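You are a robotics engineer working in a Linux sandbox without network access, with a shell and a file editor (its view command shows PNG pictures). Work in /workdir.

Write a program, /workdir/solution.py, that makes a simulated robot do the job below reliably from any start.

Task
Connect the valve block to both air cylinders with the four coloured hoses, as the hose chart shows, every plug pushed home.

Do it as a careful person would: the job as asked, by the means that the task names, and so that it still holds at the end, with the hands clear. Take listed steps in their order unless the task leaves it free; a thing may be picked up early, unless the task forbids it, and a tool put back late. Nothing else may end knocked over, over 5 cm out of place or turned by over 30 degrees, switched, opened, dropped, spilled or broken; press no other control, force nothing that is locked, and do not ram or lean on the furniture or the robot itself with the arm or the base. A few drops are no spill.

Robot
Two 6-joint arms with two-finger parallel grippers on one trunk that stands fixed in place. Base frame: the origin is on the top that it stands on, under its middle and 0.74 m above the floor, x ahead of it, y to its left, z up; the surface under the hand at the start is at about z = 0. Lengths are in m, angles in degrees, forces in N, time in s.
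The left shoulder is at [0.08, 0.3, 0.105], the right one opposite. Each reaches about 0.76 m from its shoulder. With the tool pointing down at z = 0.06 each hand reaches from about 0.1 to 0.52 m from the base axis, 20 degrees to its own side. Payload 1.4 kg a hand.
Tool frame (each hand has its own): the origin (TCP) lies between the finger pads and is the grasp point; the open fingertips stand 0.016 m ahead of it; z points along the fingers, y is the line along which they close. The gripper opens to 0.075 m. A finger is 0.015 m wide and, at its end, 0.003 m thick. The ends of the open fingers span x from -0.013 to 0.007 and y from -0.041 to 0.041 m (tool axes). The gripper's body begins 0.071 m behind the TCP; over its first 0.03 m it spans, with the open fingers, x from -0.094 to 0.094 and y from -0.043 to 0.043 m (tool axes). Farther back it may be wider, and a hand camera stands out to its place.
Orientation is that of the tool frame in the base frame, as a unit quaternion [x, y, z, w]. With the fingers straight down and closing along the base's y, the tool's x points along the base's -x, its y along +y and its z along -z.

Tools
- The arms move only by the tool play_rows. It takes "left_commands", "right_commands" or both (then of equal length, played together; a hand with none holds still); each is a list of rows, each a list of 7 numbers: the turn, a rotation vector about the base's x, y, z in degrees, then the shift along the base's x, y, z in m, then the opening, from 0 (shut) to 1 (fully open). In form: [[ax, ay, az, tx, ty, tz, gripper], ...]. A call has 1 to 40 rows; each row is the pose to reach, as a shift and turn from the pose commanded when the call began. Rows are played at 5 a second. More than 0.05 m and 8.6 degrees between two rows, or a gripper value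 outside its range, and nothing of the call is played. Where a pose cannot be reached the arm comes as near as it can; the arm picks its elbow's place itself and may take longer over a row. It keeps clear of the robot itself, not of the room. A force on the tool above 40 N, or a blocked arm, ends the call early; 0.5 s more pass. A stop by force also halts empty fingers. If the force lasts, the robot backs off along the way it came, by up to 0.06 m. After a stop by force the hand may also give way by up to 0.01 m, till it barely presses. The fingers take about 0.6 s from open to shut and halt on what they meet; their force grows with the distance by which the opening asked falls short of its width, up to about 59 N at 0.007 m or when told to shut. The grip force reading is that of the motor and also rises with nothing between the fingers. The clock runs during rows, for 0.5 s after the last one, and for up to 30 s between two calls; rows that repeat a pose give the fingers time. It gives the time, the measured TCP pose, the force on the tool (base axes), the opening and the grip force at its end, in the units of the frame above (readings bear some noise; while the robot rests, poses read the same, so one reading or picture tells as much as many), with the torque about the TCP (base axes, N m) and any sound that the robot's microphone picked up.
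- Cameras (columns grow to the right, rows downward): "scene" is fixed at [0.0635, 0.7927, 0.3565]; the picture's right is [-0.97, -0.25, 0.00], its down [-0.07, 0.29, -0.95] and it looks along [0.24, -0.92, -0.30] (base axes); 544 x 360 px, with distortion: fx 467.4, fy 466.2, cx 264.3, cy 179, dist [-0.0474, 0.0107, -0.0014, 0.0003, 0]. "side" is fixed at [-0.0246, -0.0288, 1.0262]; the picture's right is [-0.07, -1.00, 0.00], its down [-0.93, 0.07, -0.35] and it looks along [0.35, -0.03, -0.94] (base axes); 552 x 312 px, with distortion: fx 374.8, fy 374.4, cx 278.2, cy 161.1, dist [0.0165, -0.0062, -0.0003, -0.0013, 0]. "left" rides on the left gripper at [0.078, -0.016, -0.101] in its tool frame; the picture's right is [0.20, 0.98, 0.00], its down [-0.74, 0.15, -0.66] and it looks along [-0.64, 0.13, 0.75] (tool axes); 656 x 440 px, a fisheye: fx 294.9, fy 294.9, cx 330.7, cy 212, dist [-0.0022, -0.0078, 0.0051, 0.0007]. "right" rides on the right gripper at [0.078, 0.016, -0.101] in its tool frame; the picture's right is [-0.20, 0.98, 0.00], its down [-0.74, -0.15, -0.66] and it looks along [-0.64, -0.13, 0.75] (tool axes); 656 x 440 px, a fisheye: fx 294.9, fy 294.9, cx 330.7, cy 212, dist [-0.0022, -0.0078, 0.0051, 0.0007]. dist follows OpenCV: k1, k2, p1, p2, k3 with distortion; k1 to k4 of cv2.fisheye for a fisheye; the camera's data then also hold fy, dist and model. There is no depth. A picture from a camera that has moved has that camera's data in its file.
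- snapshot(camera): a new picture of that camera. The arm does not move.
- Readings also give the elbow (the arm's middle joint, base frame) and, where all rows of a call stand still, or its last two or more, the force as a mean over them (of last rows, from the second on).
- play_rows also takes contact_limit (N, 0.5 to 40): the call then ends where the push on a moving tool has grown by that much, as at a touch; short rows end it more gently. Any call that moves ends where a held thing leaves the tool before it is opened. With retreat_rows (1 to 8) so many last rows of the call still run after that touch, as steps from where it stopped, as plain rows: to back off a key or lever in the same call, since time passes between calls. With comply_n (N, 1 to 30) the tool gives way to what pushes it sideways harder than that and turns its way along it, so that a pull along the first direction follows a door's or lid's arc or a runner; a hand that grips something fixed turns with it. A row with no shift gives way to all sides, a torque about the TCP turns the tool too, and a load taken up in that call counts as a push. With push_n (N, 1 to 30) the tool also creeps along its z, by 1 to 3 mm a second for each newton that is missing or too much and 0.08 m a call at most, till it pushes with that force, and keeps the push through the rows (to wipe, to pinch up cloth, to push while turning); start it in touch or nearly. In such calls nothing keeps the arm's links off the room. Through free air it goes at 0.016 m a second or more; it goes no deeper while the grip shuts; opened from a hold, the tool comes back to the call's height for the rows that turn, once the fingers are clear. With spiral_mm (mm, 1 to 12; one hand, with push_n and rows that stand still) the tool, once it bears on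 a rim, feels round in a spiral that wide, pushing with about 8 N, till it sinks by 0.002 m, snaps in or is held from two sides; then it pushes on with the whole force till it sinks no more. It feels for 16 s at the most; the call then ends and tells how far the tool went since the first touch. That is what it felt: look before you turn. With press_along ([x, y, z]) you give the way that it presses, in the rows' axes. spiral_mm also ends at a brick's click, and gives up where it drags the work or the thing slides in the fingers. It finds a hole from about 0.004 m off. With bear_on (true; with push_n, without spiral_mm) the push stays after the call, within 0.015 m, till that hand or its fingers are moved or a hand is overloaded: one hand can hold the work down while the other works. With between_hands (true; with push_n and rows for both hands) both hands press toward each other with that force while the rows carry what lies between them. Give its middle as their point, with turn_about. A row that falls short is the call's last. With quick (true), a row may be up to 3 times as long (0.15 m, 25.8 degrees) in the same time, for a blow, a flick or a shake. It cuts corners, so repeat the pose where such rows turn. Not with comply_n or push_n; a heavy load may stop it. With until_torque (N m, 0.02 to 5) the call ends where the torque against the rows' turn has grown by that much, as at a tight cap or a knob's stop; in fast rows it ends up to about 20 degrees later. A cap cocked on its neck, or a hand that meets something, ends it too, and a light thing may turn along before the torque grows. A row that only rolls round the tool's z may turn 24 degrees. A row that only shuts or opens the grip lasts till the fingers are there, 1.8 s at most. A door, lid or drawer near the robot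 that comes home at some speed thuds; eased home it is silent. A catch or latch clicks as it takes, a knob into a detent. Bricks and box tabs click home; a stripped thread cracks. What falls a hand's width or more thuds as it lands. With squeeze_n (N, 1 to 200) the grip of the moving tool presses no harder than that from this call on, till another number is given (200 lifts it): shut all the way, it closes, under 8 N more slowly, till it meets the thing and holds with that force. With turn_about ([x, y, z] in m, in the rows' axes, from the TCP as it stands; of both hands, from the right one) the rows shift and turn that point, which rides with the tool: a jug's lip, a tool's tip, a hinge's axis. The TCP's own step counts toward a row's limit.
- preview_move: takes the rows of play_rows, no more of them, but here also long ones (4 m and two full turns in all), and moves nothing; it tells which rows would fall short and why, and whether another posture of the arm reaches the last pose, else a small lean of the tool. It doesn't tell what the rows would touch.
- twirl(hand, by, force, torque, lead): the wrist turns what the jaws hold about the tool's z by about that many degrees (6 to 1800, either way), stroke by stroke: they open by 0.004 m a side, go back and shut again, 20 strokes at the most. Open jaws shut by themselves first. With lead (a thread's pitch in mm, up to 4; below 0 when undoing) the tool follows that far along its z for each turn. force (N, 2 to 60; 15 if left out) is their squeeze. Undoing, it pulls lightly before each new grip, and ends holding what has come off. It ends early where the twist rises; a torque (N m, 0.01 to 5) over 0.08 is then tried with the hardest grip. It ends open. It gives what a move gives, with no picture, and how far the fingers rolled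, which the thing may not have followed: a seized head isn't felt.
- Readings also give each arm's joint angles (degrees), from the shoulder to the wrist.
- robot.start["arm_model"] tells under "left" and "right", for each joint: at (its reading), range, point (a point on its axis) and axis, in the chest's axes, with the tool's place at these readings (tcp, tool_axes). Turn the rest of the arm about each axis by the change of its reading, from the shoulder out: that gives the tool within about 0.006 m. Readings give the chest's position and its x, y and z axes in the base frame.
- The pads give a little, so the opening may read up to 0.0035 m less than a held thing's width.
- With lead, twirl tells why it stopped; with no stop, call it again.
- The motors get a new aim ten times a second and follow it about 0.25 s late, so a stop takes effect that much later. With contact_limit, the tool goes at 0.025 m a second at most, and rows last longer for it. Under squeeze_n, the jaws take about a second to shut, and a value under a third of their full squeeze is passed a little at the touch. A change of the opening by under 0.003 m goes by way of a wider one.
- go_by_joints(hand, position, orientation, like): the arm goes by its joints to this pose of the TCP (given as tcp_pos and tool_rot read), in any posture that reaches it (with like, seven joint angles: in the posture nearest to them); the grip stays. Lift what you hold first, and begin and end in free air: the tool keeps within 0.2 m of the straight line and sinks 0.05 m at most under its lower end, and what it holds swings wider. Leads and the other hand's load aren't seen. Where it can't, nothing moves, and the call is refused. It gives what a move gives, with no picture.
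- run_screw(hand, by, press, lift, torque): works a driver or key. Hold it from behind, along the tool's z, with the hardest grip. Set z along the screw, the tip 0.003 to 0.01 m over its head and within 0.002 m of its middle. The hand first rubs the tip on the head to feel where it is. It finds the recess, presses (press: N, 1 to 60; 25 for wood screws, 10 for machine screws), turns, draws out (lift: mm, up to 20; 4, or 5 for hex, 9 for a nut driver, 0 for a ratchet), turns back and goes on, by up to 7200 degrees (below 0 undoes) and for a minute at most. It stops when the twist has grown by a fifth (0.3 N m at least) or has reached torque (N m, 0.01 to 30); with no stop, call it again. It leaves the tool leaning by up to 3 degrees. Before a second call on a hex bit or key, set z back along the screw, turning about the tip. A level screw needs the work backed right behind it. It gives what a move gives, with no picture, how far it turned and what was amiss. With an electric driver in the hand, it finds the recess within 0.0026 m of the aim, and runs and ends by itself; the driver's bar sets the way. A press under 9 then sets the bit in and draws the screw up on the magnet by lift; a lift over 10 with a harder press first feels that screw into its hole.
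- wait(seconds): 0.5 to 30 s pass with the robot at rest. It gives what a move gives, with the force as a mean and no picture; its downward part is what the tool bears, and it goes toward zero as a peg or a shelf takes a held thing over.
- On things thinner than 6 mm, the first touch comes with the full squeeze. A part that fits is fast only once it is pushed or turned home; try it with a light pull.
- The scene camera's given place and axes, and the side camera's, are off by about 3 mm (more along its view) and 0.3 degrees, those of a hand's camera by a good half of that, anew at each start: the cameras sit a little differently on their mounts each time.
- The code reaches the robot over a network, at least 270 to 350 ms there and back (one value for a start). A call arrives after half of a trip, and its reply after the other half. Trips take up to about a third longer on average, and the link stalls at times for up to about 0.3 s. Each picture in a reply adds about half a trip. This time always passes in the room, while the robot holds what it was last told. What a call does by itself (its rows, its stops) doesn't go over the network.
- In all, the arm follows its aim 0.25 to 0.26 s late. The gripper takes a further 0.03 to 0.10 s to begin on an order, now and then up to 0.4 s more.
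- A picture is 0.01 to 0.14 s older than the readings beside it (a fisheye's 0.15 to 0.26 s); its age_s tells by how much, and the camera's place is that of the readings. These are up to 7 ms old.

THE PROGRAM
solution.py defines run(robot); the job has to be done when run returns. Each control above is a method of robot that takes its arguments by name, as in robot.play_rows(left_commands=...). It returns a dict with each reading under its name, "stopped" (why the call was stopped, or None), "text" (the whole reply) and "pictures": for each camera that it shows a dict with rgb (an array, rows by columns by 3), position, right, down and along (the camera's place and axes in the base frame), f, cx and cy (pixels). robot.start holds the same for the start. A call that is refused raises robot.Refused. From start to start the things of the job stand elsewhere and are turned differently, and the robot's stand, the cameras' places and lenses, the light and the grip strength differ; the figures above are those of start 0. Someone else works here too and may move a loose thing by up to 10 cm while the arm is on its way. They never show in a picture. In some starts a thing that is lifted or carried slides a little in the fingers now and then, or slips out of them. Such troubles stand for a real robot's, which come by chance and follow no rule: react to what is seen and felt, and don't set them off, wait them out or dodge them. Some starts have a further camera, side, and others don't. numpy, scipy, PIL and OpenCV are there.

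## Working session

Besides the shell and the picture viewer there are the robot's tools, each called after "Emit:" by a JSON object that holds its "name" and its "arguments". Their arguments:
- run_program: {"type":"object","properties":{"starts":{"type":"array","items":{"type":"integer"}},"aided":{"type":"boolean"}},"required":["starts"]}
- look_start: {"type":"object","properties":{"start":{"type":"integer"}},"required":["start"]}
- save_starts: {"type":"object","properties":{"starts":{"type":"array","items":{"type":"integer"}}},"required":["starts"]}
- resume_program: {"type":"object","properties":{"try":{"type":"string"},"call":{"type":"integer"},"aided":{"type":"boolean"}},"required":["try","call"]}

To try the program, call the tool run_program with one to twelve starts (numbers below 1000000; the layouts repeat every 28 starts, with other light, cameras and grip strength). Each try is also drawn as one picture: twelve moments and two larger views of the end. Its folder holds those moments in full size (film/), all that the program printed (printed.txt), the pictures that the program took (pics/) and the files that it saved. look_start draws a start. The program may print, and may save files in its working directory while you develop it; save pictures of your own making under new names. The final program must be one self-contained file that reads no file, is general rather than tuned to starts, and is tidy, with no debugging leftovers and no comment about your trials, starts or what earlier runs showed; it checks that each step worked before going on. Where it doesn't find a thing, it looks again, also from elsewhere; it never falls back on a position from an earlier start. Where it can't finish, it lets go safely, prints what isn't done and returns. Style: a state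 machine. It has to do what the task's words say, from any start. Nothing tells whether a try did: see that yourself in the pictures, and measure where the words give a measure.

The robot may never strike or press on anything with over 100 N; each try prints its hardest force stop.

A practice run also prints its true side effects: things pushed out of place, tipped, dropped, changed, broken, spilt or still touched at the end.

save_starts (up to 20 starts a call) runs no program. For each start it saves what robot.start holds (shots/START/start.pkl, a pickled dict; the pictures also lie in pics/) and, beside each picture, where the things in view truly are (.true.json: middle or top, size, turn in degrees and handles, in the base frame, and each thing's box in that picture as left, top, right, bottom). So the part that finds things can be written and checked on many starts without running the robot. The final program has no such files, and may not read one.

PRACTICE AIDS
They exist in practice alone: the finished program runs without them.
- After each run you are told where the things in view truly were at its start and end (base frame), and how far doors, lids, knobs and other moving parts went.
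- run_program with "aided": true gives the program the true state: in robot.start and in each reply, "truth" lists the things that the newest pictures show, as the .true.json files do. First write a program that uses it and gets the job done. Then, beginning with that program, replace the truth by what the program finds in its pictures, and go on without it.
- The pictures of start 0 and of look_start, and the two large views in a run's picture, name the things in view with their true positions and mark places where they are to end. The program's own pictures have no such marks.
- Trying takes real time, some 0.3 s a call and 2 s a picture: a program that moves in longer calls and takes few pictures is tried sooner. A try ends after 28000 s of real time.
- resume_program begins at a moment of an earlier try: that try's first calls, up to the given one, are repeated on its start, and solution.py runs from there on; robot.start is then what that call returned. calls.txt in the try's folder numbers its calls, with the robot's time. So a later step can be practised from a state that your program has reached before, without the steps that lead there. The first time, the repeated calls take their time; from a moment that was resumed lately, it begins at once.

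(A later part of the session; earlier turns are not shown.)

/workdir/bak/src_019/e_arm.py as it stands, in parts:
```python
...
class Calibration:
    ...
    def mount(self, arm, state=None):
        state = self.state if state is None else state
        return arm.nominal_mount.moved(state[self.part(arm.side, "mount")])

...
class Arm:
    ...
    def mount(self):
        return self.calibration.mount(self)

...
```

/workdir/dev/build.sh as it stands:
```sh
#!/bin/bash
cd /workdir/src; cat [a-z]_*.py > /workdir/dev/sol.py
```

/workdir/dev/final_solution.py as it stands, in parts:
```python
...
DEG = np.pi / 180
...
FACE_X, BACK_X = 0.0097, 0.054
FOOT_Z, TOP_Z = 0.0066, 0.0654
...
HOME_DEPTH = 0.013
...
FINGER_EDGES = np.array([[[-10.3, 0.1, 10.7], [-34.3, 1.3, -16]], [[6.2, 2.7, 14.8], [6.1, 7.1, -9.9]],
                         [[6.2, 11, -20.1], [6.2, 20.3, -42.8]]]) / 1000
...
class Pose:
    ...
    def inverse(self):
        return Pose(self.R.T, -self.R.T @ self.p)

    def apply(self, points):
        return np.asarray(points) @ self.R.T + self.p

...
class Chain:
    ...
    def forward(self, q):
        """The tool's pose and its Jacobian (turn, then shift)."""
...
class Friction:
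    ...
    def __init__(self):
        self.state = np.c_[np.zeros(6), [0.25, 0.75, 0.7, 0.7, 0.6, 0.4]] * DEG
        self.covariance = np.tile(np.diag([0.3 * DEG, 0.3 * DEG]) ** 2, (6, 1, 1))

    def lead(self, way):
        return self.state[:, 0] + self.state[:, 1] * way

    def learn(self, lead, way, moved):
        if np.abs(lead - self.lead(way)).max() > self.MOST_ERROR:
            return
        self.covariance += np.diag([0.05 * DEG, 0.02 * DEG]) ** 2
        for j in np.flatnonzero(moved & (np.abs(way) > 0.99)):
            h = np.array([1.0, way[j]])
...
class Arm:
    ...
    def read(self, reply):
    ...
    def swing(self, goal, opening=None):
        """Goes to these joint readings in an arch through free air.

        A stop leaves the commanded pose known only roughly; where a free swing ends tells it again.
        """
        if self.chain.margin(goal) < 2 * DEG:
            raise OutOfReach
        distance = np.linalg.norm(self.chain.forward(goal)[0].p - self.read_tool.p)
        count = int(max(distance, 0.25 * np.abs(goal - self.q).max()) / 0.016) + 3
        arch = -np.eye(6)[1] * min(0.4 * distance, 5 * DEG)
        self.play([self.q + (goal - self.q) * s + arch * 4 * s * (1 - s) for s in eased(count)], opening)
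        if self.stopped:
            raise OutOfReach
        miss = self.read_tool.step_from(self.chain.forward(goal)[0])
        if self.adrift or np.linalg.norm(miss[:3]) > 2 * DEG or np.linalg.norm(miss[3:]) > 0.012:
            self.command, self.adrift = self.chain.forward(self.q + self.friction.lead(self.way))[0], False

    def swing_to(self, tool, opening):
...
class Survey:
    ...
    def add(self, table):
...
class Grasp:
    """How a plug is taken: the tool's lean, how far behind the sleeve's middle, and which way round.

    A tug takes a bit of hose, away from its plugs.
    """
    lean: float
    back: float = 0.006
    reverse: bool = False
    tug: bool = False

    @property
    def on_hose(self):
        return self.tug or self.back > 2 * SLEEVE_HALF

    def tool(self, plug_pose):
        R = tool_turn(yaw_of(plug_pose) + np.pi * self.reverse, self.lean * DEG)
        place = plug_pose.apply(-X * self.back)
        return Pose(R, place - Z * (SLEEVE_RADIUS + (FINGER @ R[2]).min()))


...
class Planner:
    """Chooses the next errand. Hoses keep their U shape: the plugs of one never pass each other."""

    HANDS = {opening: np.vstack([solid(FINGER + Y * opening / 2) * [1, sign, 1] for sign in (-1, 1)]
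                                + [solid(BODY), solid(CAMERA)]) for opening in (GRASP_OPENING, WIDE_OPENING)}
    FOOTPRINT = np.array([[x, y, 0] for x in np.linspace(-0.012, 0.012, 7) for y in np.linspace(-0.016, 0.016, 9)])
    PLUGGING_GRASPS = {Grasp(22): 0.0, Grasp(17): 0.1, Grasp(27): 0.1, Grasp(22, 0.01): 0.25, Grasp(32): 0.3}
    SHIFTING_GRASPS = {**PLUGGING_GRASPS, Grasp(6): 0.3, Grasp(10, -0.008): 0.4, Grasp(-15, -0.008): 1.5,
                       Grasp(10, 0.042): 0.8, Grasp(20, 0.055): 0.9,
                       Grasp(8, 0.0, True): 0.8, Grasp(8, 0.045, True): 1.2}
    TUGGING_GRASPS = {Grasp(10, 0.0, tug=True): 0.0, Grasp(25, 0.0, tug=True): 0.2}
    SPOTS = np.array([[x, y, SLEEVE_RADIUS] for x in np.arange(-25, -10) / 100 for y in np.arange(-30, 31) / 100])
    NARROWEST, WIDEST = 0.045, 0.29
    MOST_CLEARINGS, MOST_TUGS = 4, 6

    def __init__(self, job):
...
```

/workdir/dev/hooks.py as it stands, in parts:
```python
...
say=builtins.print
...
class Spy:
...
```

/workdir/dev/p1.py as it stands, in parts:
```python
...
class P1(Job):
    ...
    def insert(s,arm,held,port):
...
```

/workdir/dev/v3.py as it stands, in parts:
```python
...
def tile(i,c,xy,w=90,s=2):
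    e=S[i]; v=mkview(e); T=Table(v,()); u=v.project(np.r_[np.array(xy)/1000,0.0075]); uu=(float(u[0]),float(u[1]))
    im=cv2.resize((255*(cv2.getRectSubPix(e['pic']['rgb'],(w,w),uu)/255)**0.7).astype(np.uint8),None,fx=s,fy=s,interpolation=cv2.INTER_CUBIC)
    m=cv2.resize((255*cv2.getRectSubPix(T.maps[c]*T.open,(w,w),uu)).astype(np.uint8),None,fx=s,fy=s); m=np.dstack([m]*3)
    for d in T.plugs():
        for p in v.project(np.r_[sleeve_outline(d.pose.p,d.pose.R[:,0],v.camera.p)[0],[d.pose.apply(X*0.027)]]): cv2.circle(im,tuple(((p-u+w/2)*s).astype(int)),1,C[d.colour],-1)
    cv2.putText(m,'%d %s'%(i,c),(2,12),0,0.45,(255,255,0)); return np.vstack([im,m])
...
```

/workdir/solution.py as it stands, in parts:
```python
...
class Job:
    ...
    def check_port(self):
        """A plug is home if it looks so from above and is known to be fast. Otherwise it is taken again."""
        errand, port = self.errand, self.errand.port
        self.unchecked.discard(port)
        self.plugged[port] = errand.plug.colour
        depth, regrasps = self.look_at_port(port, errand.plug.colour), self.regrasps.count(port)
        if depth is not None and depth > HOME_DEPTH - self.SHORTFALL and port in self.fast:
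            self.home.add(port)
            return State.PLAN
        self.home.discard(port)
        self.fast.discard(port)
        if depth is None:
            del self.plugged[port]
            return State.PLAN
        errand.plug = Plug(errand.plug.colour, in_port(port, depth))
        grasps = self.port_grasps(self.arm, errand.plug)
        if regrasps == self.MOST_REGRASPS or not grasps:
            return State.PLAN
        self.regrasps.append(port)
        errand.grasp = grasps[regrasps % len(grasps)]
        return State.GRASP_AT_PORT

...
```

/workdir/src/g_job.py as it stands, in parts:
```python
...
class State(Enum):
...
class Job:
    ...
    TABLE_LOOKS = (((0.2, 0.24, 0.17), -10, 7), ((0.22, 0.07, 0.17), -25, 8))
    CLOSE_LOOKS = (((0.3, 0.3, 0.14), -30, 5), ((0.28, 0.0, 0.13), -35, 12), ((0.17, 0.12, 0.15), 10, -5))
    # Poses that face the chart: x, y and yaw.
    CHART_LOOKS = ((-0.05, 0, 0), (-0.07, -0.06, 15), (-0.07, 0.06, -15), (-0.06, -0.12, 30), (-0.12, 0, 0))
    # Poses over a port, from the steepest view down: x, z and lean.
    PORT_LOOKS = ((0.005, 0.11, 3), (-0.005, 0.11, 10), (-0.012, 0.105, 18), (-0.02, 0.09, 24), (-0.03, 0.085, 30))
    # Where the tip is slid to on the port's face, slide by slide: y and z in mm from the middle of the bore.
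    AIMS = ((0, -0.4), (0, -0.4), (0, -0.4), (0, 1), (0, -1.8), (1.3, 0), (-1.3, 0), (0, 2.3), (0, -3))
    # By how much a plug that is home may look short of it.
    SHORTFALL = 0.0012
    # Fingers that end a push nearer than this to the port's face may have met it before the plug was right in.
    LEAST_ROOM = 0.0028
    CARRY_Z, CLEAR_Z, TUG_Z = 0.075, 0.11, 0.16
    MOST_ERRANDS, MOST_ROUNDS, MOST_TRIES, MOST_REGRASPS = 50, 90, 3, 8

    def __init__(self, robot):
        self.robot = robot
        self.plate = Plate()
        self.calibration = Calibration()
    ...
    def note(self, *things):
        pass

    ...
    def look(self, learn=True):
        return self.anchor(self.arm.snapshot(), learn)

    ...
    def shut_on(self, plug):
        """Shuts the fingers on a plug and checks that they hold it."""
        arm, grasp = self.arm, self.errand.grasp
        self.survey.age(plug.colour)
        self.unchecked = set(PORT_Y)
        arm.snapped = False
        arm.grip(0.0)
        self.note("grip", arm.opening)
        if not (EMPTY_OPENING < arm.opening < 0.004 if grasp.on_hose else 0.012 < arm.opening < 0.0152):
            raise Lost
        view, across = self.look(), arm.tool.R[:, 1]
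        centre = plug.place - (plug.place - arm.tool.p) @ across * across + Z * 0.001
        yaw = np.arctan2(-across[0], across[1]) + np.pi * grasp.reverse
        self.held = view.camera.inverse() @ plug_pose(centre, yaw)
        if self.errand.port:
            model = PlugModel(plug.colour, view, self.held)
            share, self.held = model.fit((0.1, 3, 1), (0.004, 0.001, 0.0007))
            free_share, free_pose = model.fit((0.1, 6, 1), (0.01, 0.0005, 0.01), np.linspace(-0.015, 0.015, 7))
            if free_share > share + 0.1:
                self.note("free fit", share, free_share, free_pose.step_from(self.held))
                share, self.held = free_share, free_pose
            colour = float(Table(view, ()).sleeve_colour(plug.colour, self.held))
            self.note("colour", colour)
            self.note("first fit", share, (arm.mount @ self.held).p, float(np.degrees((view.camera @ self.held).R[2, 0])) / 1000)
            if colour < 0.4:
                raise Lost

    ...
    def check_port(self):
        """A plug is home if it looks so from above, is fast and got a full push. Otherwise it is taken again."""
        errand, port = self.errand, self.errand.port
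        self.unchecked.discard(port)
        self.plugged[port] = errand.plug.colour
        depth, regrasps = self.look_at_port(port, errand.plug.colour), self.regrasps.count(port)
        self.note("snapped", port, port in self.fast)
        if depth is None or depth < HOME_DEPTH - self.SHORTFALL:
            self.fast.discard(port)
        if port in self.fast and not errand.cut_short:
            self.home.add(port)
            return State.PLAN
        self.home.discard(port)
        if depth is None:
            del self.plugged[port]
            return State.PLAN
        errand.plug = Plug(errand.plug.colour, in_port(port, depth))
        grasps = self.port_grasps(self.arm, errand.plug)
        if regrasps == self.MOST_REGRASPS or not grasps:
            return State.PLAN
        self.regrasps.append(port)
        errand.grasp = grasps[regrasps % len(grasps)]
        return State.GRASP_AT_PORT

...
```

View /workdir/runs/051_start3055/film.png

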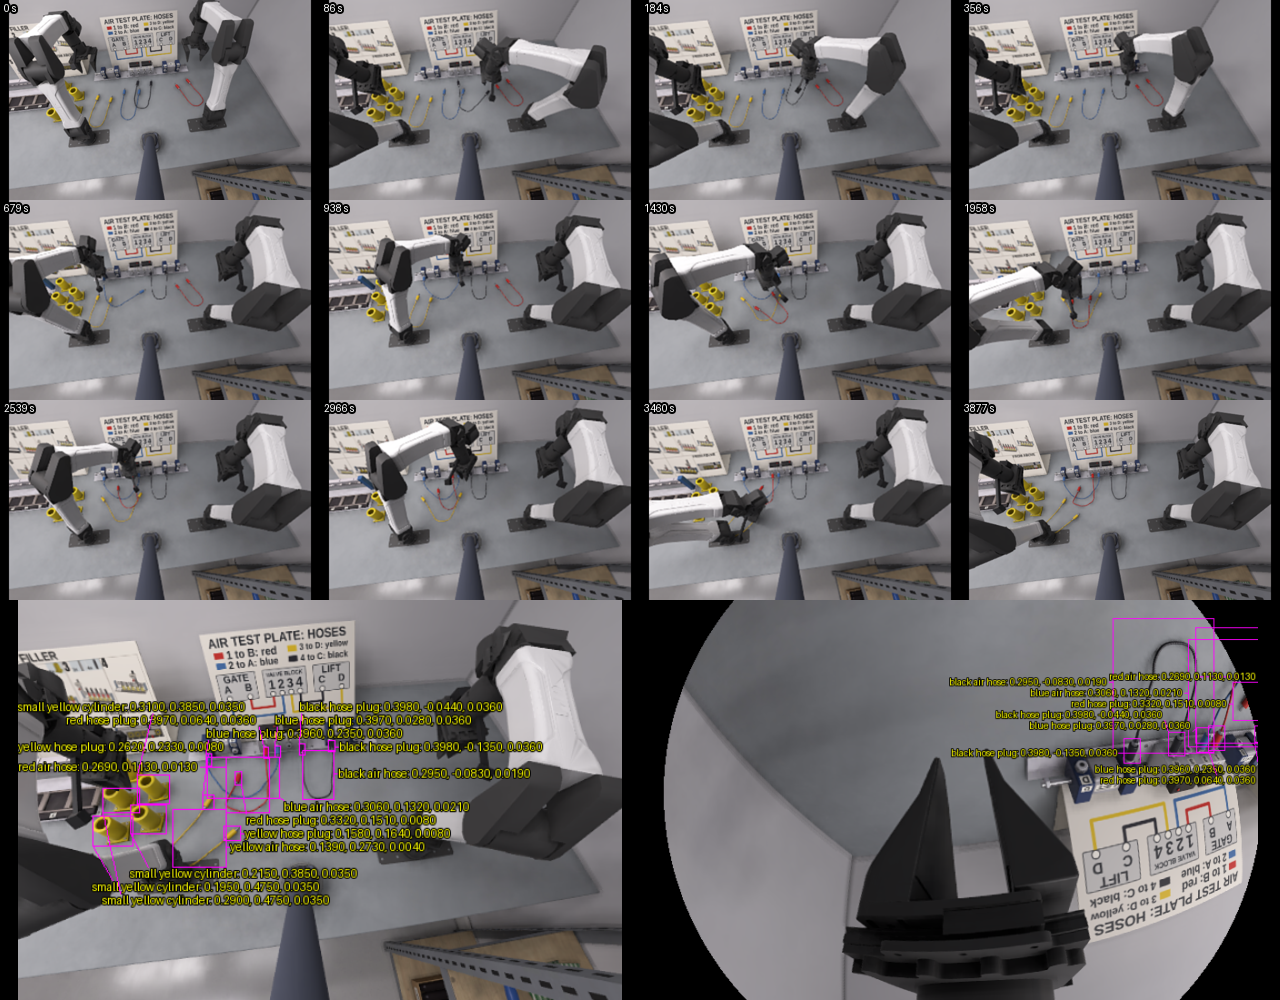

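```bash
cd /workdir; grep -n RESYNC runs/051_start3055/dbg.txt | awk 'NR<=60' | tr -s ' ' | sed 's/RESYNC //' | tr '\n' ';'; echo; grep -c RESYNC runs/051_*/dbg.txt; n=$(grep -n "EXC lay_down Lost" runs/051_start3055/dbg.txt | head -1 | cut -d: -f1); sed -n "$((n-22)),$((n+45))p" runs/051_start3055/dbg.txt | grep -v -E " look |PLUGS" | cut -c1-150 | tr -s ' '
```

```text
107: True [-0. -0.1 -0.8 -0.8 1.5 0.3];121: True [-0.1 -0.5 -0.6 -1. 1.3 0.2];138: True [-0.1 -0.8 -0.6 -1.3 1.7 -0.2];151: True [-0. -0.9 -0.6 -1. 1.7 -0.1];165: True [ 0.1 -1. -0.4 -1.7 2.4 -0.4];182: True [ 0.2 -1.7 0.2 -2.5 3.3 -0.7];195: True [ 0.4 -1.6 -0.6 -1.7 4.2 -0.6];210: True [ 0.6 -2.3 0.4 -2.9 5.7 -0.9];217: False [ 0.8 0.6 1.8 0.5 4. -0. ];252: True [-0.2 0. -0.6 -0.5 0.5 -0.1];265: True [-0.2 -0.1 -0.8 -0.1 0.4 -0.4];281: True [-0.1 -0.6 -0.5 -0.2 0.7 -0.2];295: True [ 0. -1.1 -0.5 0. 0.7 -0.5];309: True [ 0.2 -1.7 -0.5 0. 1.2 -0.8];325: True [ 0.4 -2.2 -0.5 0.1 1.5 -0.6];340: True [ 0.6 -3. -0.4 0.1 2.2 -0.8];354: True [ 1.1 -4.3 -0.1 0.6 3. -0.7];359: False [-2.1 0.5 4.2 -2.7 -0. -1.7];361: False [-1.1 -2.1 -0.8 -0.2 -0.8 -1.4];365: False [ 1. 2.1 -2.9 2.3 2.2 0.9];389: False [-0.1 -3.3 3.2 -2.3 -1.2 -0.1];405: True [ 0.7 -5.8 2. -0.1 4.9 -0.9];421: True [ 0.6 -5.6 2.1 -0.3 4.6 -0.7];453: True [ 0.6 -6.9 3.1 -0.5 4.8 -1. ];485: True [ 0.8 -8.6 5.2 -1.5 5.2 -0.7];492: False [10.7 -3.1 10.4 -5. 7.8 9.1];502: False [-0.4 -1.4 0.4 -3.3 0.3 -0.4];506: False [1.1 1.2 1. 3.1 3.8 0.1];507: False [-5.7 -1.7 0.2 -1.5 -3.1 -5.1];519: False [-1.4 -1.9 -1.2 1.4 -0.4 -2.1];531: False [ 4.6 -0.5 5.4 -2.6 2.3 4. ];533: False [-2.1 -1.8 -3.2 1.6 -1. -2.1];537: False [12.2 -2. 6. -0.2 7.3 11.1];538: False [-1.9 0.3 -0.6 -2.2 -0.4 -1.5];548: False [ 0. -2.4 2. -2.5 0.2 -0. ];552: False [ 0.8 -3.4 3.3 -3.5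 0.5 -1.2];561: False [2.6 1.9 0.2 1.5 3.5 2.1];566: False [ 1.4 1.1 -0.5 3.1 1.4 0.8];567: False [ -2.8 -11.2 6.8 -6.3 2.4 -6.1];569: False [ 0.2 0.2 -3. 2.3 0.2 0. ];582: False [11.8 -0.6 10.2 -5.4 9.1 11.1];584: False [-1.3 -1. -3.6 2.8 -0.8 -2.1];588: False [12.2 -2.6 6.1 -0.5 6.9 11.6];589: False [-1.8 -2.7 2.7 -4.5 1. -2. ];598: False [0.2 0.1 0.9 1.4 1. 0.6];600: False [-0.4 -0.5 -0. -1.6 0. -0.7];604: False [0.8 0.8 0.1 3.4 1.7 0.1];605: False [-4. -6.6 1. -0.1 -2.8 -4. ];634: False [ 5.5 0.6 7.5 -5.2 3. 4.8];636: False [-1.6 -1.4 -2.8 2.8 -1.5 -1.7];640: False [-0.3 -2.8 4.2 -6.1 -0.3 -1.8];650: False [-0.6 -1.8 2.1 -2.9 -0.1 -1.4];663: False [9.6 1.6 1.3 1.1 7.5 9.6];665: False [-1. -1.3 -2. 2.7 -0.6 -1.2];716: False [ 3.1 0.9 3.3 -2. 1.6 3.1];718: False [-2.1 -1.2 -2.6 1.6 -0.3 -2.4];722: False [-0.9 -2.1 3. -3.9 -1. -1.4];736: False [ 5.9 -0.4 2.1 0.5 3.2 5.7];738: False [-2.3 -0. -4.2 3.4 -1.5 -2.6];743: False [-0.7 -1. 1.8 -3.4 -0.4 -1. ];
runs/051_start3050/dbg.txt:6
runs/051_start3051/dbg.txt:36
runs/051_start3053/dbg.txt:5
runs/051_start3054/dbg.txt:27
runs/051_start3055/dbg.txt:185
runs/051_start3058/dbg.txt:63
 hover ([-101.3, -201.7, 7.5] 21.33 0.89) 2 [-0.9, 0.1, 0.0]
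 down [7.7, 2.7, 1.8]
 grip 13.3mm
 hooked False
 RESYNC False [-0.4 -1.4 0.4 -3.3 0.3 -0.4]
 RESYNC False [1.1 1.2 1. 3.1 3.8 0.1]
 RESYNC False [-5.7 -1.7 0.2 -1.5 -3.1 -5.1]
 hover ([-141.7, 188.2, 7.5] -17.60 0.99) 2 [-0.3, -0.8, 0.0]
 down [1.4, -0.0, 0.9]
 grip 13.5mm
 hooked True
 held back [3.9, 5.7, 14.2]
 EXC lay_down Lost
 RESYNC False [-1.4 -1.9 -1.2 1.4 -0.4 -2.1]
 hover ([-137.0, 58.1, 7.5] -25.99 0.97) 2 [-2.6, 0.9, 0.0]
 down [0.3, -2.0, 0.9]
 grip 13.7mm
 hooked True
 RESYNC False [ 4.6 -0.5 5.4 -2.6 2.3 4. ]
 RESYNC False [-2.1 -1.8 -3.2 1.6 -1. -2.1]
 RESYNC False [12.2 -2. 6. -0.2 7.3 11.1]
 RESYNC False [-1.9 0.3 -0.6 -2.2 -0.4 -1.5]
 LOOK 153 r 23 0.64 [0. 0.1 0. ] [-0.1 -0. 0. ]
 hover ([-160.1, -176.9, 7.5] 37.07 0.97) 2 [-0.3, 0.5, 0.0]
 down [0.4, 1.9, 1.6]
 grip 13.4mm
 hooked False
 RESYNC False [ 0. -2.4 2. -2.5 0.2 -0. ]
 RESYNC False [ 0.8 -3.4 3.3 -3.5 0.5 -1.2]
 hover ([-151.5, -209.7, 7.5] -33.56 0.82) 2 [0.7, -0.6, 0.0]
 down [1.4, -1.0, 1.1]
 grip 13.5mm
 hooked False
 RESYNC False [2.6 1.9 0.2 1.5 3.5 2.1]
```

```bash
cd /workdir; cp bak/src_045/* src/; python3 - <<'E'
def edit(p,*pairs):
    s=open(p).read()
    for a,b in pairs:
        assert s.count(a)==1,(p,a,s.count(a)); s=s.replace(a,b)
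    open(p,'w').write(s)
edit('src/g_job.py',
('''    # By how much a plug that is home may look short of it.
    SHORTFALL = 0.0012
''','''    # By how much a plug may look short of home: after its first push, and after a further one.
    FIRST_SHORTFALL, SHORTFALL = 0.0003, 0.0012
'''),
('''        if depth is not None and depth > HOME_DEPTH - self.SHORTFALL and port in self.fast:
            self.home.add(port)
            return State.PLAN
        self.home.discard(port)
        self.fast.discard(port)
''','''        if depth is None or depth < HOME_DEPTH - self.SHORTFALL:
            self.fast.discard(port)
        if port in self.fast and (regrasps or depth > HOME_DEPTH - self.FIRST_SHORTFALL):
            self.home.add(port)
            return State.PLAN
        self.home.discard(port)
'''),
('''        arm.snapped = False
''','''        arm.snapped = self.errand.port in self.fast
'''))
edit('src/f_plan.py',
('back: float = 0.006','back: float = 0.009'),
('Grasp(22): 0.0, Grasp(17): 0.1, Grasp(27): 0.1, Grasp(22, 0.01): 0.25, Grasp(32): 0.3','Grasp(22): 0.0, Grasp(27): 0.1, Grasp(17): 0.15, Grasp(24, 0.005): 0.25, Grasp(32): 0.3'),
('Grasp(6): 0.3','Grasp(6, 0.006): 0.3'))
edit('src/e_arm.py',
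('''        self.covariance = np.tile(np.diag([0.3 * DEG, 0.3 * DEG]) ** 2, (6, 1, 1))

''','''        self.covariance = np.tile(np.diag([0.3 * DEG, 0.3 * DEG]) ** 2, (6, 1, 1))
        self.sure_state = None

    def rewind(self):
        """Drops what was learned since the commanded pose was first guessed, so that such errors don't add up."""
        if self.sure_state is None:
            self.sure_state = self.state
        self.state = self.sure_state.copy()

'''),
('''            self.command, self.adrift = self.chain.forward(self.q + self.friction.lead(self.way))[0], False
''','''            self.friction.rewind()
            self.command, self.adrift = self.chain.forward(self.q + self.friction.lead(self.way))[0], False
'''))
E
cd dev; bash build.sh; python3 final.py | tail -1; diff final_solution.py ../bak/solution_045.py | grep -c '^<'
cat > stage3.py <<'E'
import sys; sys.path.insert(0,'/workdir/dev')
from hooks import *
class Staged(Job):
    first=None
    def push_home(s):
        r=super().push_home()
        if r is State.LET_GO:
            tool=s.look(learn=False).camera@s.arm.mount.inverse(); low,high=tool.apply(FINGER_EDGES[0])
            s.note('room',s.errand.port,FACE_X-(low+(high-low)*(TOP_Z-low[2])/(high[2]-low[2]))[0])
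        return r
    def check_port(s):
        p=s.errand.port; s.first=s.first or p
        if p==s.first and s.regrasps.count(p)<6: s.fast.discard(p)
        return super().check_port()
def run(robot):
    robot=Spy(robot); job=Staged(robot)
    try: job.run()
    finally: say(''.join(sorted(job.home)),job.errands)
E
cp stage3.py ../solution.py
```

```text
1979 lines; long: []
17
```

Emit:
{"name": "run_program", "arguments": {"starts": [3054,3055,3051,3058,3052,3056], "aided": false}}

```text
start 3054: the program ran to its end; ended at 1032 s after 498 calls; force stops 0; side effects: none; picture: runs/052_start3054/film.png
truly, at the start (base frame, m): yellow air hose middle [0.261, 0.265, 0.003]; yellow hose plug middle [0.363, 0.312, 0.008], turned -86.0 degrees; yellow hose plug middle [0.369, 0.232, 0.008], turned -86.0 degrees; blue air hose middle [0.218, 0.085, 0.003]; blue hose plug middle [0.315, 0.142, 0.008], turned -80.0 degrees; blue hose plug middle [0.329, 0.064, 0.008], turned -80.0 degrees; black air hose middle [0.193, -0.041, 0.003]; black hose plug middle [0.303, -0.016, 0.008], turned -98.0 degrees; black hose plug middle [0.291, -0.095, 0.008], turned -98.0 degrees; red air hose middle [0.179, -0.26, 0.003]; red hose plug middle [0.236, -0.163, 0.008], turned -51.0 degrees; red hose plug middle [0.286, -0.225, 0.008], turned -51.0 degrees; small yellow cylinder middle [0.31, 0.385, 0.035], turned -83.0 degrees; small yellow cylinder middle [0.385, 0.475, 0.035], turned -88.0 degrees; small yellow cylinder middle [0.215, 0.385, 0.035], turned -96.0 degrees; small yellow cylinder middle [0.29, 0.475, 0.035], turned -93.0 degrees
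truly, at the end (base frame, m): yellow air hose middle [0.305, -0.11, 0.023]; yellow hose plug middle [0.398, -0.008, 0.036], turned -90.0 degrees; yellow hose plug middle [0.398, -0.215, 0.036], turned -90.0 degrees; blue air hose middle [0.307, 0.132, 0.018]; blue hose plug middle [0.398, 0.235, 0.036], turned -90.0 degrees; blue hose plug middle [0.398, 0.028, 0.036], turned -90.0 degrees; black air hose middle [0.295, -0.089, 0.018]; black hose plug middle [0.398, -0.044, 0.036], turned -90.0 degrees; black hose plug middle [0.398, -0.135, 0.036], turned -90.0 degrees; red air hose middle [0.295, 0.11, 0.018]; red hose plug middle [0.398, 0.155, 0.036], turned -90.0 degrees; red hose plug middle [0.398, 0.064, 0.036], turned -90.0 degrees; small yellow cylinder middle [0.215, 0.385, 0.035], turned -96.0 degrees; small yellow cylinder middle [0.31, 0.385, 0.035], turned -83.0 degrees; small yellow cylinder middle [0.195, 0.475, 0.035], turned -86.0 degrees; small yellow cylinder middle [0.29, 0.475, 0.035], turned -93.0 degrees
1234ABCD 13

start 3055: the program ran to its end; ended at 1031 s after 495 calls; force stops 0; side effects: none; picture: runs/052_start3055/film.png
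truly, at the start (base frame, m): yellow air hose middle [0.176, 0.265, 0.003]; yellow hose plug middle [0.289, 0.273, 0.008], turned -107.0 degrees; yellow hose plug middle [0.266, 0.197, 0.008], turned -107.0 degrees; blue air hose middle [0.199, 0.099, 0.003]; blue hose plug middle [0.308, 0.121, 0.008], turned -99.0 degrees; blue hose plug middle [0.297, 0.034, 0.008], turned -104.0 degrees; black air hose middle [0.252, 0.021, 0.004]; black hose plug middle [0.362, 0.039, 0.007], turned -105.0 degrees; black hose plug middle [0.348, -0.041, 0.007], turned -100.0 degrees; red air hose middle [0.226, -0.27, 0.003]; red hose plug middle [0.306, -0.191, 0.008], turned -66.0 degrees; red hose plug middle [0.338, -0.264, 0.008], turned -66.0 degrees; small yellow cylinder middle [0.31, 0.385, 0.035], turned -83.0 degrees; small yellow cylinder middle [0.385, 0.475, 0.035], turned -88.0 degrees; small yellow cylinder middle [0.215, 0.385, 0.035], turned -96.0 degrees; small yellow cylinder middle [0.29, 0.475, 0.035], turned -93.0 degrees
truly, at the end (base frame, m): yellow air hose middle [0.305, -0.111, 0.023]; yellow hose plug middle [0.398, -0.008, 0.036], turned -90.0 degrees; yellow hose plug middle [0.398, -0.215, 0.036], turned -90.0 degrees; blue air hose middle [0.307, 0.134, 0.018]; blue hose plug middle [0.398, 0.235, 0.036], turned -90.0 degrees; blue hose plug middle [0.398, 0.028, 0.036], turned -91.0 degrees; black air hose middle [0.295, -0.09, 0.018]; black hose plug middle [0.398, -0.044, 0.036], turned -90.0 degrees; black hose plug middle [0.398, -0.135, 0.036], turned -90.0 degrees; red air hose middle [0.295, 0.11, 0.018]; red hose plug middle [0.398, 0.155, 0.036], turned -90.0 degrees; red hose plug middle [0.398, 0.064, 0.036], turned -90.0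 degrees; small yellow cylinder middle [0.215, 0.385, 0.035], turned -96.0 degrees; small yellow cylinder middle [0.31, 0.385, 0.035], turned -83.0 degrees; small yellow cylinder middle [0.195, 0.475, 0.035], turned -86.0 degrees; small yellow cylinder middle [0.29, 0.475, 0.035], turned -93.0 degrees
1234ABCD 13

start 3051: the program ran to its end; ended at 1116 s after 555 calls; force stops 0; side effects: none; picture: runs/052_start3051/film.png
truly, at the start (base frame, m): yellow air hose middle [0.188, 0.254, 0.003]; yellow hose plug middle [0.301, 0.259, 0.008], turned -109.0 degrees; yellow hose plug middle [0.275, 0.183, 0.008], turned -109.0 degrees; blue air hose middle [0.169, 0.079, 0.003]; blue hose plug middle [0.272, 0.125, 0.008], turned -87.0 degrees; blue hose plug middle [0.276, 0.045, 0.008], turned -87.0 degrees; black air hose middle [0.223, -0.048, 0.003]; black hose plug middle [0.331, -0.017, 0.008], turned -95.0 degrees; black hose plug middle [0.325, -0.096, 0.008], turned -95.0 degrees; red air hose middle [0.221, -0.271, 0.003]; red hose plug middle [0.298, -0.188, 0.008], turned -64.0 degrees; red hose plug middle [0.333, -0.26, 0.008], turned -64.0 degrees; small yellow cylinder middle [0.31, 0.385, 0.035], turned -83.0 degrees; small yellow cylinder middle [0.385, 0.475, 0.035], turned -88.0 degrees; small yellow cylinder middle [0.215, 0.385, 0.035], turned -96.0 degrees; small yellow cylinder middle [0.29, 0.475, 0.035], turned -93.0 degrees
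truly, at the end (base frame, m): yellow air hose middle [0.305, -0.111, 0.023]; yellow hose plug middle [0.398, -0.008, 0.036], turned -90.0 degrees; yellow hose plug middle [0.398, -0.215, 0.036], turned -90.0 degrees; blue air hose middle [0.306, 0.131, 0.018]; blue hose plug middle [0.398, 0.235, 0.036], turned -90.0 degrees; blue hose plug middle [0.398, 0.028, 0.036], turned -90.0 degrees; black air hose middle [0.295, -0.09, 0.018]; black hose plug middle [0.398, -0.044, 0.036], turned -90.0 degrees; black hose plug middle [0.398, -0.135, 0.036], turned -90.0 degrees; red air hose middle [0.295, 0.108, 0.018]; red hose plug middle [0.398, 0.155, 0.036], turned -90.0 degrees; red hose plug middle [0.398, 0.064, 0.036], turned -90.0 degrees; small yellow cylinder middle [0.215, 0.385, 0.035], turned -96.0 degrees; small yellow cylinder middle [0.31, 0.385, 0.035], turned -83.0 degrees; small yellow cylinder middle [0.195, 0.475, 0.035], turned -86.0 degrees; small yellow cylinder middle [0.29, 0.475, 0.035], turned -93.0 degrees
1234ABCD 15

start 3058: the program ran to its end; ended at 1156 s after 570 calls; force stops 0; side effects: none; picture: runs/052_start3058/film.png
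truly, at the start (base frame, m): yellow air hose middle [0.243, 0.146, 0.003]; yellow hose plug middle [0.357, 0.159, 0.008], turned -104.0 degrees; yellow hose plug middle [0.333, 0.082, 0.008], turned -102.0 degrees; blue air hose middle [0.219, 0.08, 0.004]; blue hose plug middle [0.325, 0.119, 0.007], turned -90.0 degrees; blue hose plug middle [0.325, 0.039, 0.007], turned -90.0 degrees; black air hose middle [0.242, -0.035, 0.003]; black hose plug middle [0.354, -0.04, 0.008], turned -113.0 degrees; black hose plug middle [0.323, -0.113, 0.008], turned -113.0 degrees; red air hose middle [0.233, -0.225, 0.003]; red hose plug middle [0.327, -0.163, 0.008], turned -77.0 degrees; red hose plug middle [0.345, -0.241, 0.008], turned -77.0 degrees; small yellow cylinder middle [0.31, 0.385, 0.035], turned -83.0 degrees; small yellow cylinder middle [0.385, 0.475, 0.035], turned -88.0 degrees; small yellow cylinder middle [0.215, 0.385, 0.035], turned -96.0 degrees; small yellow cylinder middle [0.29, 0.475, 0.035], turned -93.0 degrees
truly, at the end (base frame, m): yellow air hose middle [0.305, -0.111, 0.023]; yellow hose plug middle [0.398, -0.008, 0.036], turned -90.0 degrees; yellow hose plug middle [0.398, -0.215, 0.036], turned -91.0 degrees; blue air hose middle [0.306, 0.132, 0.018]; blue hose plug middle [0.398, 0.235, 0.036], turned -90.0 degrees; blue hose plug middle [0.397, 0.028, 0.036], turned -90.0 degrees; black air hose middle [0.295, -0.09, 0.017]; black hose plug middle [0.398, -0.044, 0.036], turned -90.0 degrees; black hose plug middle [0.398, -0.135, 0.036], turned -90.0 degrees; red air hose middle [0.295, 0.11, 0.018]; red hose plug middle [0.398, 0.155, 0.036], turned -90.0 degrees; red hose plug middle [0.398, 0.064, 0.036], turned -90.0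 degrees; small yellow cylinder middle [0.215, 0.385, 0.035], turned -96.0 degrees; small yellow cylinder middle [0.31, 0.385, 0.035], turned -83.0 degrees; small yellow cylinder middle [0.195, 0.475, 0.035], turned -86.0 degrees; small yellow cylinder middle [0.29, 0.475, 0.035], turned -93.0 degrees
1234ABCD 16

start 3052: the program ran to its end; ended at 1002 s after 493 calls; force stops 0; side effects: none; picture: runs/052_start3052/film.png
truly, at the start (base frame, m): yellow air hose middle [0.218, 0.183, 0.003]; yellow hose plug middle [0.329, 0.164, 0.008], turned -121.0 degrees; yellow hose plug middle [0.288, 0.095, 0.008], turned -121.0 degrees; blue air hose middle [0.285, -0.012, 0.003]; blue hose plug middle [0.398, -0.003, 0.008], turned -106.0 degrees; blue hose plug middle [0.376, -0.08, 0.008], turned -106.0 degrees; black air hose middle [0.304, -0.148, 0.003]; black hose plug middle [0.414, -0.12, 0.008], turned -97.0 degrees; black hose plug middle [0.405, -0.199, 0.008], turned -97.0 degrees; red air hose middle [0.191, -0.303, 0.003]; red hose plug middle [0.281, -0.235, 0.008], turned -74.0 degrees; red hose plug middle [0.303, -0.312, 0.008], turned -74.0 degrees; small yellow cylinder middle [0.36, 0.285, 0.035], turned -83.0 degrees; small yellow cylinder middle [0.435, 0.375, 0.035], turned -88.0 degrees; small yellow cylinder middle [0.34, 0.375, 0.035], turned -93.0 degrees; small yellow cylinder middle [0.265, 0.285, 0.035], turned -96.0 degrees
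truly, at the end (base frame, m): yellow air hose middle [0.355, -0.21, 0.023]; yellow hose plug middle [0.448, -0.108, 0.036], turned -90.0 degrees; yellow hose plug middle [0.448, -0.315, 0.036], turned -90.0 degrees; blue air hose middle [0.356, 0.033, 0.018]; blue hose plug middle [0.448, 0.135, 0.036], turned -90.0 degrees; blue hose plug middle [0.448, -0.072, 0.036], turned -91.0 degrees; black air hose middle [0.345, -0.191, 0.018]; black hose plug middle [0.448, -0.144, 0.036], turned -90.0 degrees; black hose plug middle [0.447, -0.235, 0.036], turned -90.0 degrees; red air hose middle [0.345, 0.008, 0.018]; red hose plug middle [0.448, 0.055, 0.036], turned -90.0 degrees; red hose plug middle [0.448, -0.036, 0.036], turned -90.0 degrees; small yellow cylinder middle [0.245, 0.375, 0.035], turned -86.0 degrees; small yellow cylinder middle [0.265, 0.285, 0.035], turned -96.0 degrees; small yellow cylinder middle [0.34, 0.375, 0.035], turned -93.0 degrees; small yellow cylinder middle [0.36, 0.285, 0.035], turned -83.0 degrees
1234ABCD 13

start 3056: the program ran to its end; ended at 1077 s after 534 calls; force stops 0; side effects: none; picture: runs/052_start3056/film.png
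truly, at the start (base frame, m): yellow air hose middle [0.345, 0.31, 0.004]; yellow hose plug middle [0.457, 0.293, 0.008], turned -120.0 degrees; yellow hose plug middle [0.417, 0.223, 0.008], turned -120.0 degrees; blue air hose middle [0.397, 0.204, 0.003]; blue hose plug middle [0.491, 0.142, 0.008], turned -144.0 degrees; blue hose plug middle [0.426, 0.095, 0.008], turned -144.0 degrees; black air hose middle [0.252, 0.079, 0.003]; black hose plug middle [0.364, 0.062, 0.008], turned -120.0 degrees; black hose plug middle [0.324, -0.008, 0.008], turned -120.0 degrees; red air hose middle [0.167, 0.058, 0.005]; red hose plug middle [0.277, 0.034, 0.007], turned -122.0 degrees; red hose plug middle [0.234, -0.032, 0.007], turned -123.0 degrees; small yellow cylinder middle [0.566, 0.403, 0.035], turned -141.0 degrees; small yellow cylinder middle [0.633, 0.336, 0.035], turned -128.0 degrees; small yellow cylinder middle [0.615, 0.481, 0.035], turned -131.0 degrees; small yellow cylinder middle [0.682, 0.414, 0.035], turned -138.0 degrees
truly, at the end (base frame, m): yellow air hose middle [0.277, -0.014, 0.02]; yellow hose plug middle [0.417, -0.004, 0.036], turned -135.0 degrees; yellow hose plug middle [0.271, -0.151, 0.036], turned -135.0 degrees; blue air hose middle [0.451, 0.159, 0.018]; blue hose plug middle [0.589, 0.168, 0.036], turned -135.0 degrees; blue hose plug middle [0.443, 0.021, 0.036], turned -135.0 degrees; black air hose middle [0.276, -0.011, 0.023]; black hose plug middle [0.392, -0.03, 0.036], turned -135.0 degrees; black hose plug middle [0.327, -0.094, 0.036], turned -135.0 degrees; red air hose middle [0.428, 0.152, 0.018]; red hose plug middle [0.532, 0.111, 0.036], turned -135.0 degrees; red hose plug middle [0.468, 0.047, 0.036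], turned -135.0 degrees; small yellow cylinder middle [0.566, 0.403, 0.035], turned -141.0 degrees; small yellow cylinder middle [0.633, 0.336, 0.035], turned -128.0 degrees; small yellow cylinder middle [0.615, 0.481, 0.035], turned -131.0 degrees
1234ABCD 11
```

```bash
cd /workdir; cp dev/final_solution.py solution.py; python3 dev/rooms.py 'runs/052_*/dbg.txt' | grep -v again | sed 's/push14:[0-9.]*/p/; s/^ *//; s/\/0//; s/runs.052_start//; s/.dbg.txt//' | tr '\n' ';' | sed 's/==/\n/g'; echo; for f in runs/052_*/dbg.txt; do echo "blocked $(grep -c blocked $f) EXC $(grep EXC $f | grep -v push_home | tr -s ' \n' ' ')" $(grep RESYNC $f | tr -s ' ' | sed 's/RESYNC //' | tr '\n' ';'); done
```

```text
 runs52_start3051;r 22/9 C fit(1.9,10.6) p! room2.9 seen13.4;l 22/9 4 fit(-2.8,12.4) p! room9.7 seen13.0;l 22/9 2 fit(-1.5,12.7) p! room6.7 seen13.4;l 22/9 A fit(0.3,11.5) p! room5.1 seen13.4;r 22/9 D fit(0.0,12.2) p! room4.1 seen13.8;r 22/9 3 fit(-2.4,14.9) p! room3.9 seen13.6;l 22/9 1 fit(0.0,12.7) p! room4.6 seen13.4;l 22/9 B fit(-3.9,13.7) p! room7.1 seen13.4;
 runs52_start3052;r 22/9 C fit(-1.4,11.8) p! room6.9 seen13.4;r 22/9 4 fit(-1.3,11.7) p! room7.8 seen13.2;r 22/9 2 fit(-2.2,12.2) p! room7.2 seen13.2;l 22/9 A fit(-0.1,12.0) p! room7.0 seen13.4;r 22/9 1 fit(-0.8,12.3) p! room5.0 seen13.6;r 22/9 B fit(-2.8,13.8) p! room6.6 seen13.2;r 22/9 3 fit(-2.6,13.4) p! room5.3 seen13.6;r 22/9 D fit(-4.3,14.5) p! room13.6 seen13.6;
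 runs52_start3054;r 22/9 C fit(-0.3,12.6) p! room5.7 seen13.2;r 22/9 4 fit(-4.6,14.2) p! room7.1 seen13.0;l 22/9 2 fit(-2.7,12.7) p! room7.3 seen13.2;l 22/9 A fit(-0.8,11.9) p! room5.7 seen13.4;l 22/9 B fit(-1.7,12.9) p! room5.8 seen13.4;l 22/9 1 fit(0.0,12.0) p! room4.6 seen13.4;r 22/9 3 fit(-1.0,14.1) p! room4.0 seen13.4;r 22/9 D fit(-0.1,12.5) p! room7.3 seen13.4;
 runs52_start3055;r 22/9 C fit(-0.9,11.3) p! room6.6 seen13.0;l 22/9 4 fit(-5.3,12.6) p! room12.2 seen13.0;l 22/9 A fit(-0.7,11.6) p! room5.7 seen13.6;l 22/9 2 fit(-0.8,12.3) p! room5.6 seen13.4;r 22/9 D fit(0.1,12.4) p! room4.6 seen13.4;r 22/9 3 fit(-1.0,12.8) p! room5.5 seen13.4;l 22/9 B fit(-1.6,12.2) p! room6.3 seen13.4;l 22/9 1 fit(0.1,12.7) p! room3.3 seen13.6;
 runs52_start3056;l 22/9 2 fit(-1.6,12.3) p! room7.0 seen12.8;l 22/9 A fit(0.2,11.4) p! room7.4 seen13.2;l 22/9 B fit(-1.6,13.5) p! room6.6 seen13.0;l 22/9 1 fit(-0.4,12.5) p! room4.0 seen13.0;l 22/9 C fit(0.6,11.4) p! room5.7 seen12.8;l 22/9 4 fit(-0.0,11.6) p! room7.4 seen12.6;l 22/9 3 fit(-3.6,14.1) p! room5.2 seen13.2;l 22/9 D fit(-2.7,13.9) blk7;l 22/9 D fit(1.5,11.5) p! room7.8 seen12.6;
 runs52_start3058;r 22/9 2 fit(-3.9,13.1) p! room10.5 seen13.2;l 22/9 A fit(-0.3,11.5) p! room7.0 seen13.4;r 22/9 C fit(-2.0,11.8) p! room6.3 seen13.2;r 22/9 4 fit(-0.9,11.7) p! room6.9 seen13.2;r 22/9 D fit(-2.4,13.3) p! room7.9 seen13.4;r 22/9 3 fit(-1.0,12.0) p! room5.6 seen13.4;l 22/9 B fit(0.7,12.2) p! room3.8 seen13.4;l 22/9 1 fit(2.2,14.9) p! room5.0 seen13.4;
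blocked 6 EXC  True [ 0. -0. -0.9 -0.5 1.4 0.4]; True [ 0.2 -0.1 -0.8 -0.4 1.5 0.5]; True [-0.1 -0.3 -1. -0.6 1.1 0.3]; True [-0.1 -0.3 -1.2 -0.5 1.2 0.6]; True [ 0. -0.7 -0.3 -1.1 1.4 0.6]; True [-0.1 -0.5 -1.1 -0.5 1.4 0.2]; False [-0.2 -0.3 -0.5 -1.2 -0.4 -0.1];
blocked 6 EXC  True [ 0. -0.4 -0.4 -0.9 0.3 0.2]; True [ 0.2 -0.3 -1.2 -0.6 0.9 0.4]; True [ 0.6 -0.2 -0.4 -1.3 0.9 0.7]; True [ 0.4 -0.6 0. -1.3 0.6 0.7]; True [ 0.2 -0.4 -0.6 -1.1 0.8 0.4]; True [ 0.3 -0.5 -0. -1.5 0.6 0.4];
blocked 4 EXC  True [-0. -0.2 -0.2 -1.2 1. 0.3]; True [ 0. -0.3 -0.2 -1.1 1.2 0.4]; True [-0.1 -0.2 0.1 -1.6 0.9 0.2]; True [-0.2 -0.6 0.3 -1.6 0.8 0.1];
blocked 4 EXC  True [-0.1 -0.5 -0.2 -0.4 0.9 0. ]; True [-0. -0.8 0. -0.9 1.6 0.3]; True [-0. -0.9 0. -1. 1.6 0.2]; True [-0.1 -0.6 -0.1 -1. 1.5 0.4];
blocked 6 EXC  EXC grasp_at_port Lost  True [-0. -0.3 0.2 -1.3 -0. 0.2]; True [-0.3 -0.2 0.2 -1.5 -0.2 -0.2]; True [-0.4 0.9 0.8 -2.2 -0.6 0.2]; False [ 0.2 -1.2 -0.8 0. 0.1 0.6]; True [ 3. -0.1 -1.9 -3.2 2.2 4. ]; True [ 0. 0.5 -0.4 -1.1 0.2 0.1]; True [-0.2 -0.5 1. -1.9 -0.5 0.2];
blocked 4 EXC  True [-0. 0.2 -0.8 -0.7 1.7 0.1]; True [ 0.1 -0.2 -0.1 -0.4 1.7 0.1]; True [-0. 0. -1.2 0.1 1.8 0.6]; True [-0.3 -0.2 -0.2 -1.1 1.2 0.3];
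```

```bash
cd /workdir; n=$(grep -n "row 7" runs/052_start3056/dbg.txt | tail -2 | head -1 | cut -d: -f1); grep -n "row " runs/052_start3056/dbg.txt | cut -c1-50; n=$(grep -n "^DO.*-> D" runs/052_start3056/dbg.txt | head -1 | cut -d: -f1); sed -n "$n,$((n+34))p" runs/052_start3056/dbg.txt | grep -v " look " | cut -c1-130 | tr -s ' '; cp solution.py bak/solution_053.py; cp -r src bak/src_053; md5sum solution.py; diff solution.py bak/solution_045.py; grep -n -E "note\(|import sys|open\(|truth" solution.py
```

```text
39:   ## 55 122.4 stopped in row 4 (left hand): th
53:   ## 69 147.7 stopped in row 4 (left hand): th
69:   ## 85 176.9 stopped in row 4 (left hand): th
318:   ## 432 878.3 stopped in row 7 (left hand): 
380:   ## 499 1008.7 stopped in row 4 (left hand):
396:   ## 515 1038.2 stopped in row 4 (left hand):
 hover ([-196.0, -105.7, 7.5] -77.63 0.97) 2 [0.2, 2.0, 0.0]
 down [-1.3, -2.4, 1.9]
 grip 13.7mm
 colour 0.98
 first fit 0.59 [-2.7, 0.5, 13.9] 2.0mm
 hooked False
 LOOK 116 l 144 0.62 [ 0.2 0.6 -0.2] [-1. 0.4 -1.9]
 held 0.66 [-0.1, -0.0, -0.0, -0.0, -0.0, 0.4]
 held 0.72 [0.8, 0.1, 0.1, 0.1, 0.3, -0.8]
 tip [3.5, -1.5, 0.2]
 tip [3.6, -1.0, 0.0]
 tip [3.5, -0.3, -0.5]
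 tip [3.3, 0.1, -0.2]
 tip [3.2, 0.1, 1.0]
 tip [3.3, 0.2, -0.2]
 LOOK 124 l 104 0.65 [-0.1 0.8 -0.7] [-2.1 0.6 -0.3]
 tip [2.5, 0.6, 0.1]
 LOOK 125 l 105 0.66 [-0.1 0.8 -0.8] [-2. 0.8 -0.1]
 tip [2.3, -0.0, 0.3]
 LOOK 126 l 94 0.58 [ 0.1 0.9 -0.4] [-1.4 -0.6 -0.8]
 tip [5.7, 1.6, 6.1]
 ## 432 878.3 stopped in row 7 (left hand): the arm was blocked; the commanded pose is now the measured one ['stopped in row 7 (
 slipped 13.6mm
1bd3495750a1079a918ef28185be5c49  solution.py
886,892d885
<         self.sure_state = None
< 
<     def rewind(self):
<         """Drops what was learned since the commanded pose was first guessed, so that such errors don't add up."""
<         if self.sure_state is None:
<             self.sure_state = self.state
<         self.state = self.sure_state.copy()
1030d1022
<             self.friction.rewind()
1221c1213
<     back: float = 0.009
---
>     back: float = 0.006
1252,1253c1244,1245
<     PLUGGING_GRASPS = {Grasp(22): 0.0, Grasp(27): 0.1, Grasp(17): 0.15, Grasp(24, 0.005): 0.25, Grasp(32): 0.3}
<     SHIFTING_GRASPS = {**PLUGGING_GRASPS, Grasp(6, 0.006): 0.3, Grasp(10, -0.008): 0.4, Grasp(-15, -0.008): 1.5,
---
>     PLUGGING_GRASPS = {Grasp(22): 0.0, Grasp(17): 0.1, Grasp(27): 0.1, Grasp(22, 0.01): 0.25, Grasp(32): 0.3}
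>     SHIFTING_GRASPS = {**PLUGGING_GRASPS, Grasp(6): 0.3, Grasp(10, -0.008): 0.4, Grasp(-15, -0.008): 1.5,
1503,1504c1495,1496
<     # By how much a plug may look short of home: after its first push, and after a further one.
<     FIRST_SHORTFALL, SHORTFALL = 0.0003, 0.0012
---
>     # By how much a plug that is home may look short of it.
>     SHORTFALL = 0.0012
1707c1699
<         arm.snapped = self.errand.port in self.fast
---
>         arm.snapped = False
1917,1919c1909
<         if depth is None or depth < HOME_DEPTH - self.SHORTFALL:
<             self.fast.discard(port)
<         if port in self.fast and (regrasps or depth > HOME_DEPTH - self.FIRST_SHORTFALL):
---
>         if depth is not None and depth > HOME_DEPTH - self.SHORTFALL and port in self.fast:
1922a1913
>         self.fast.discard(port)
```

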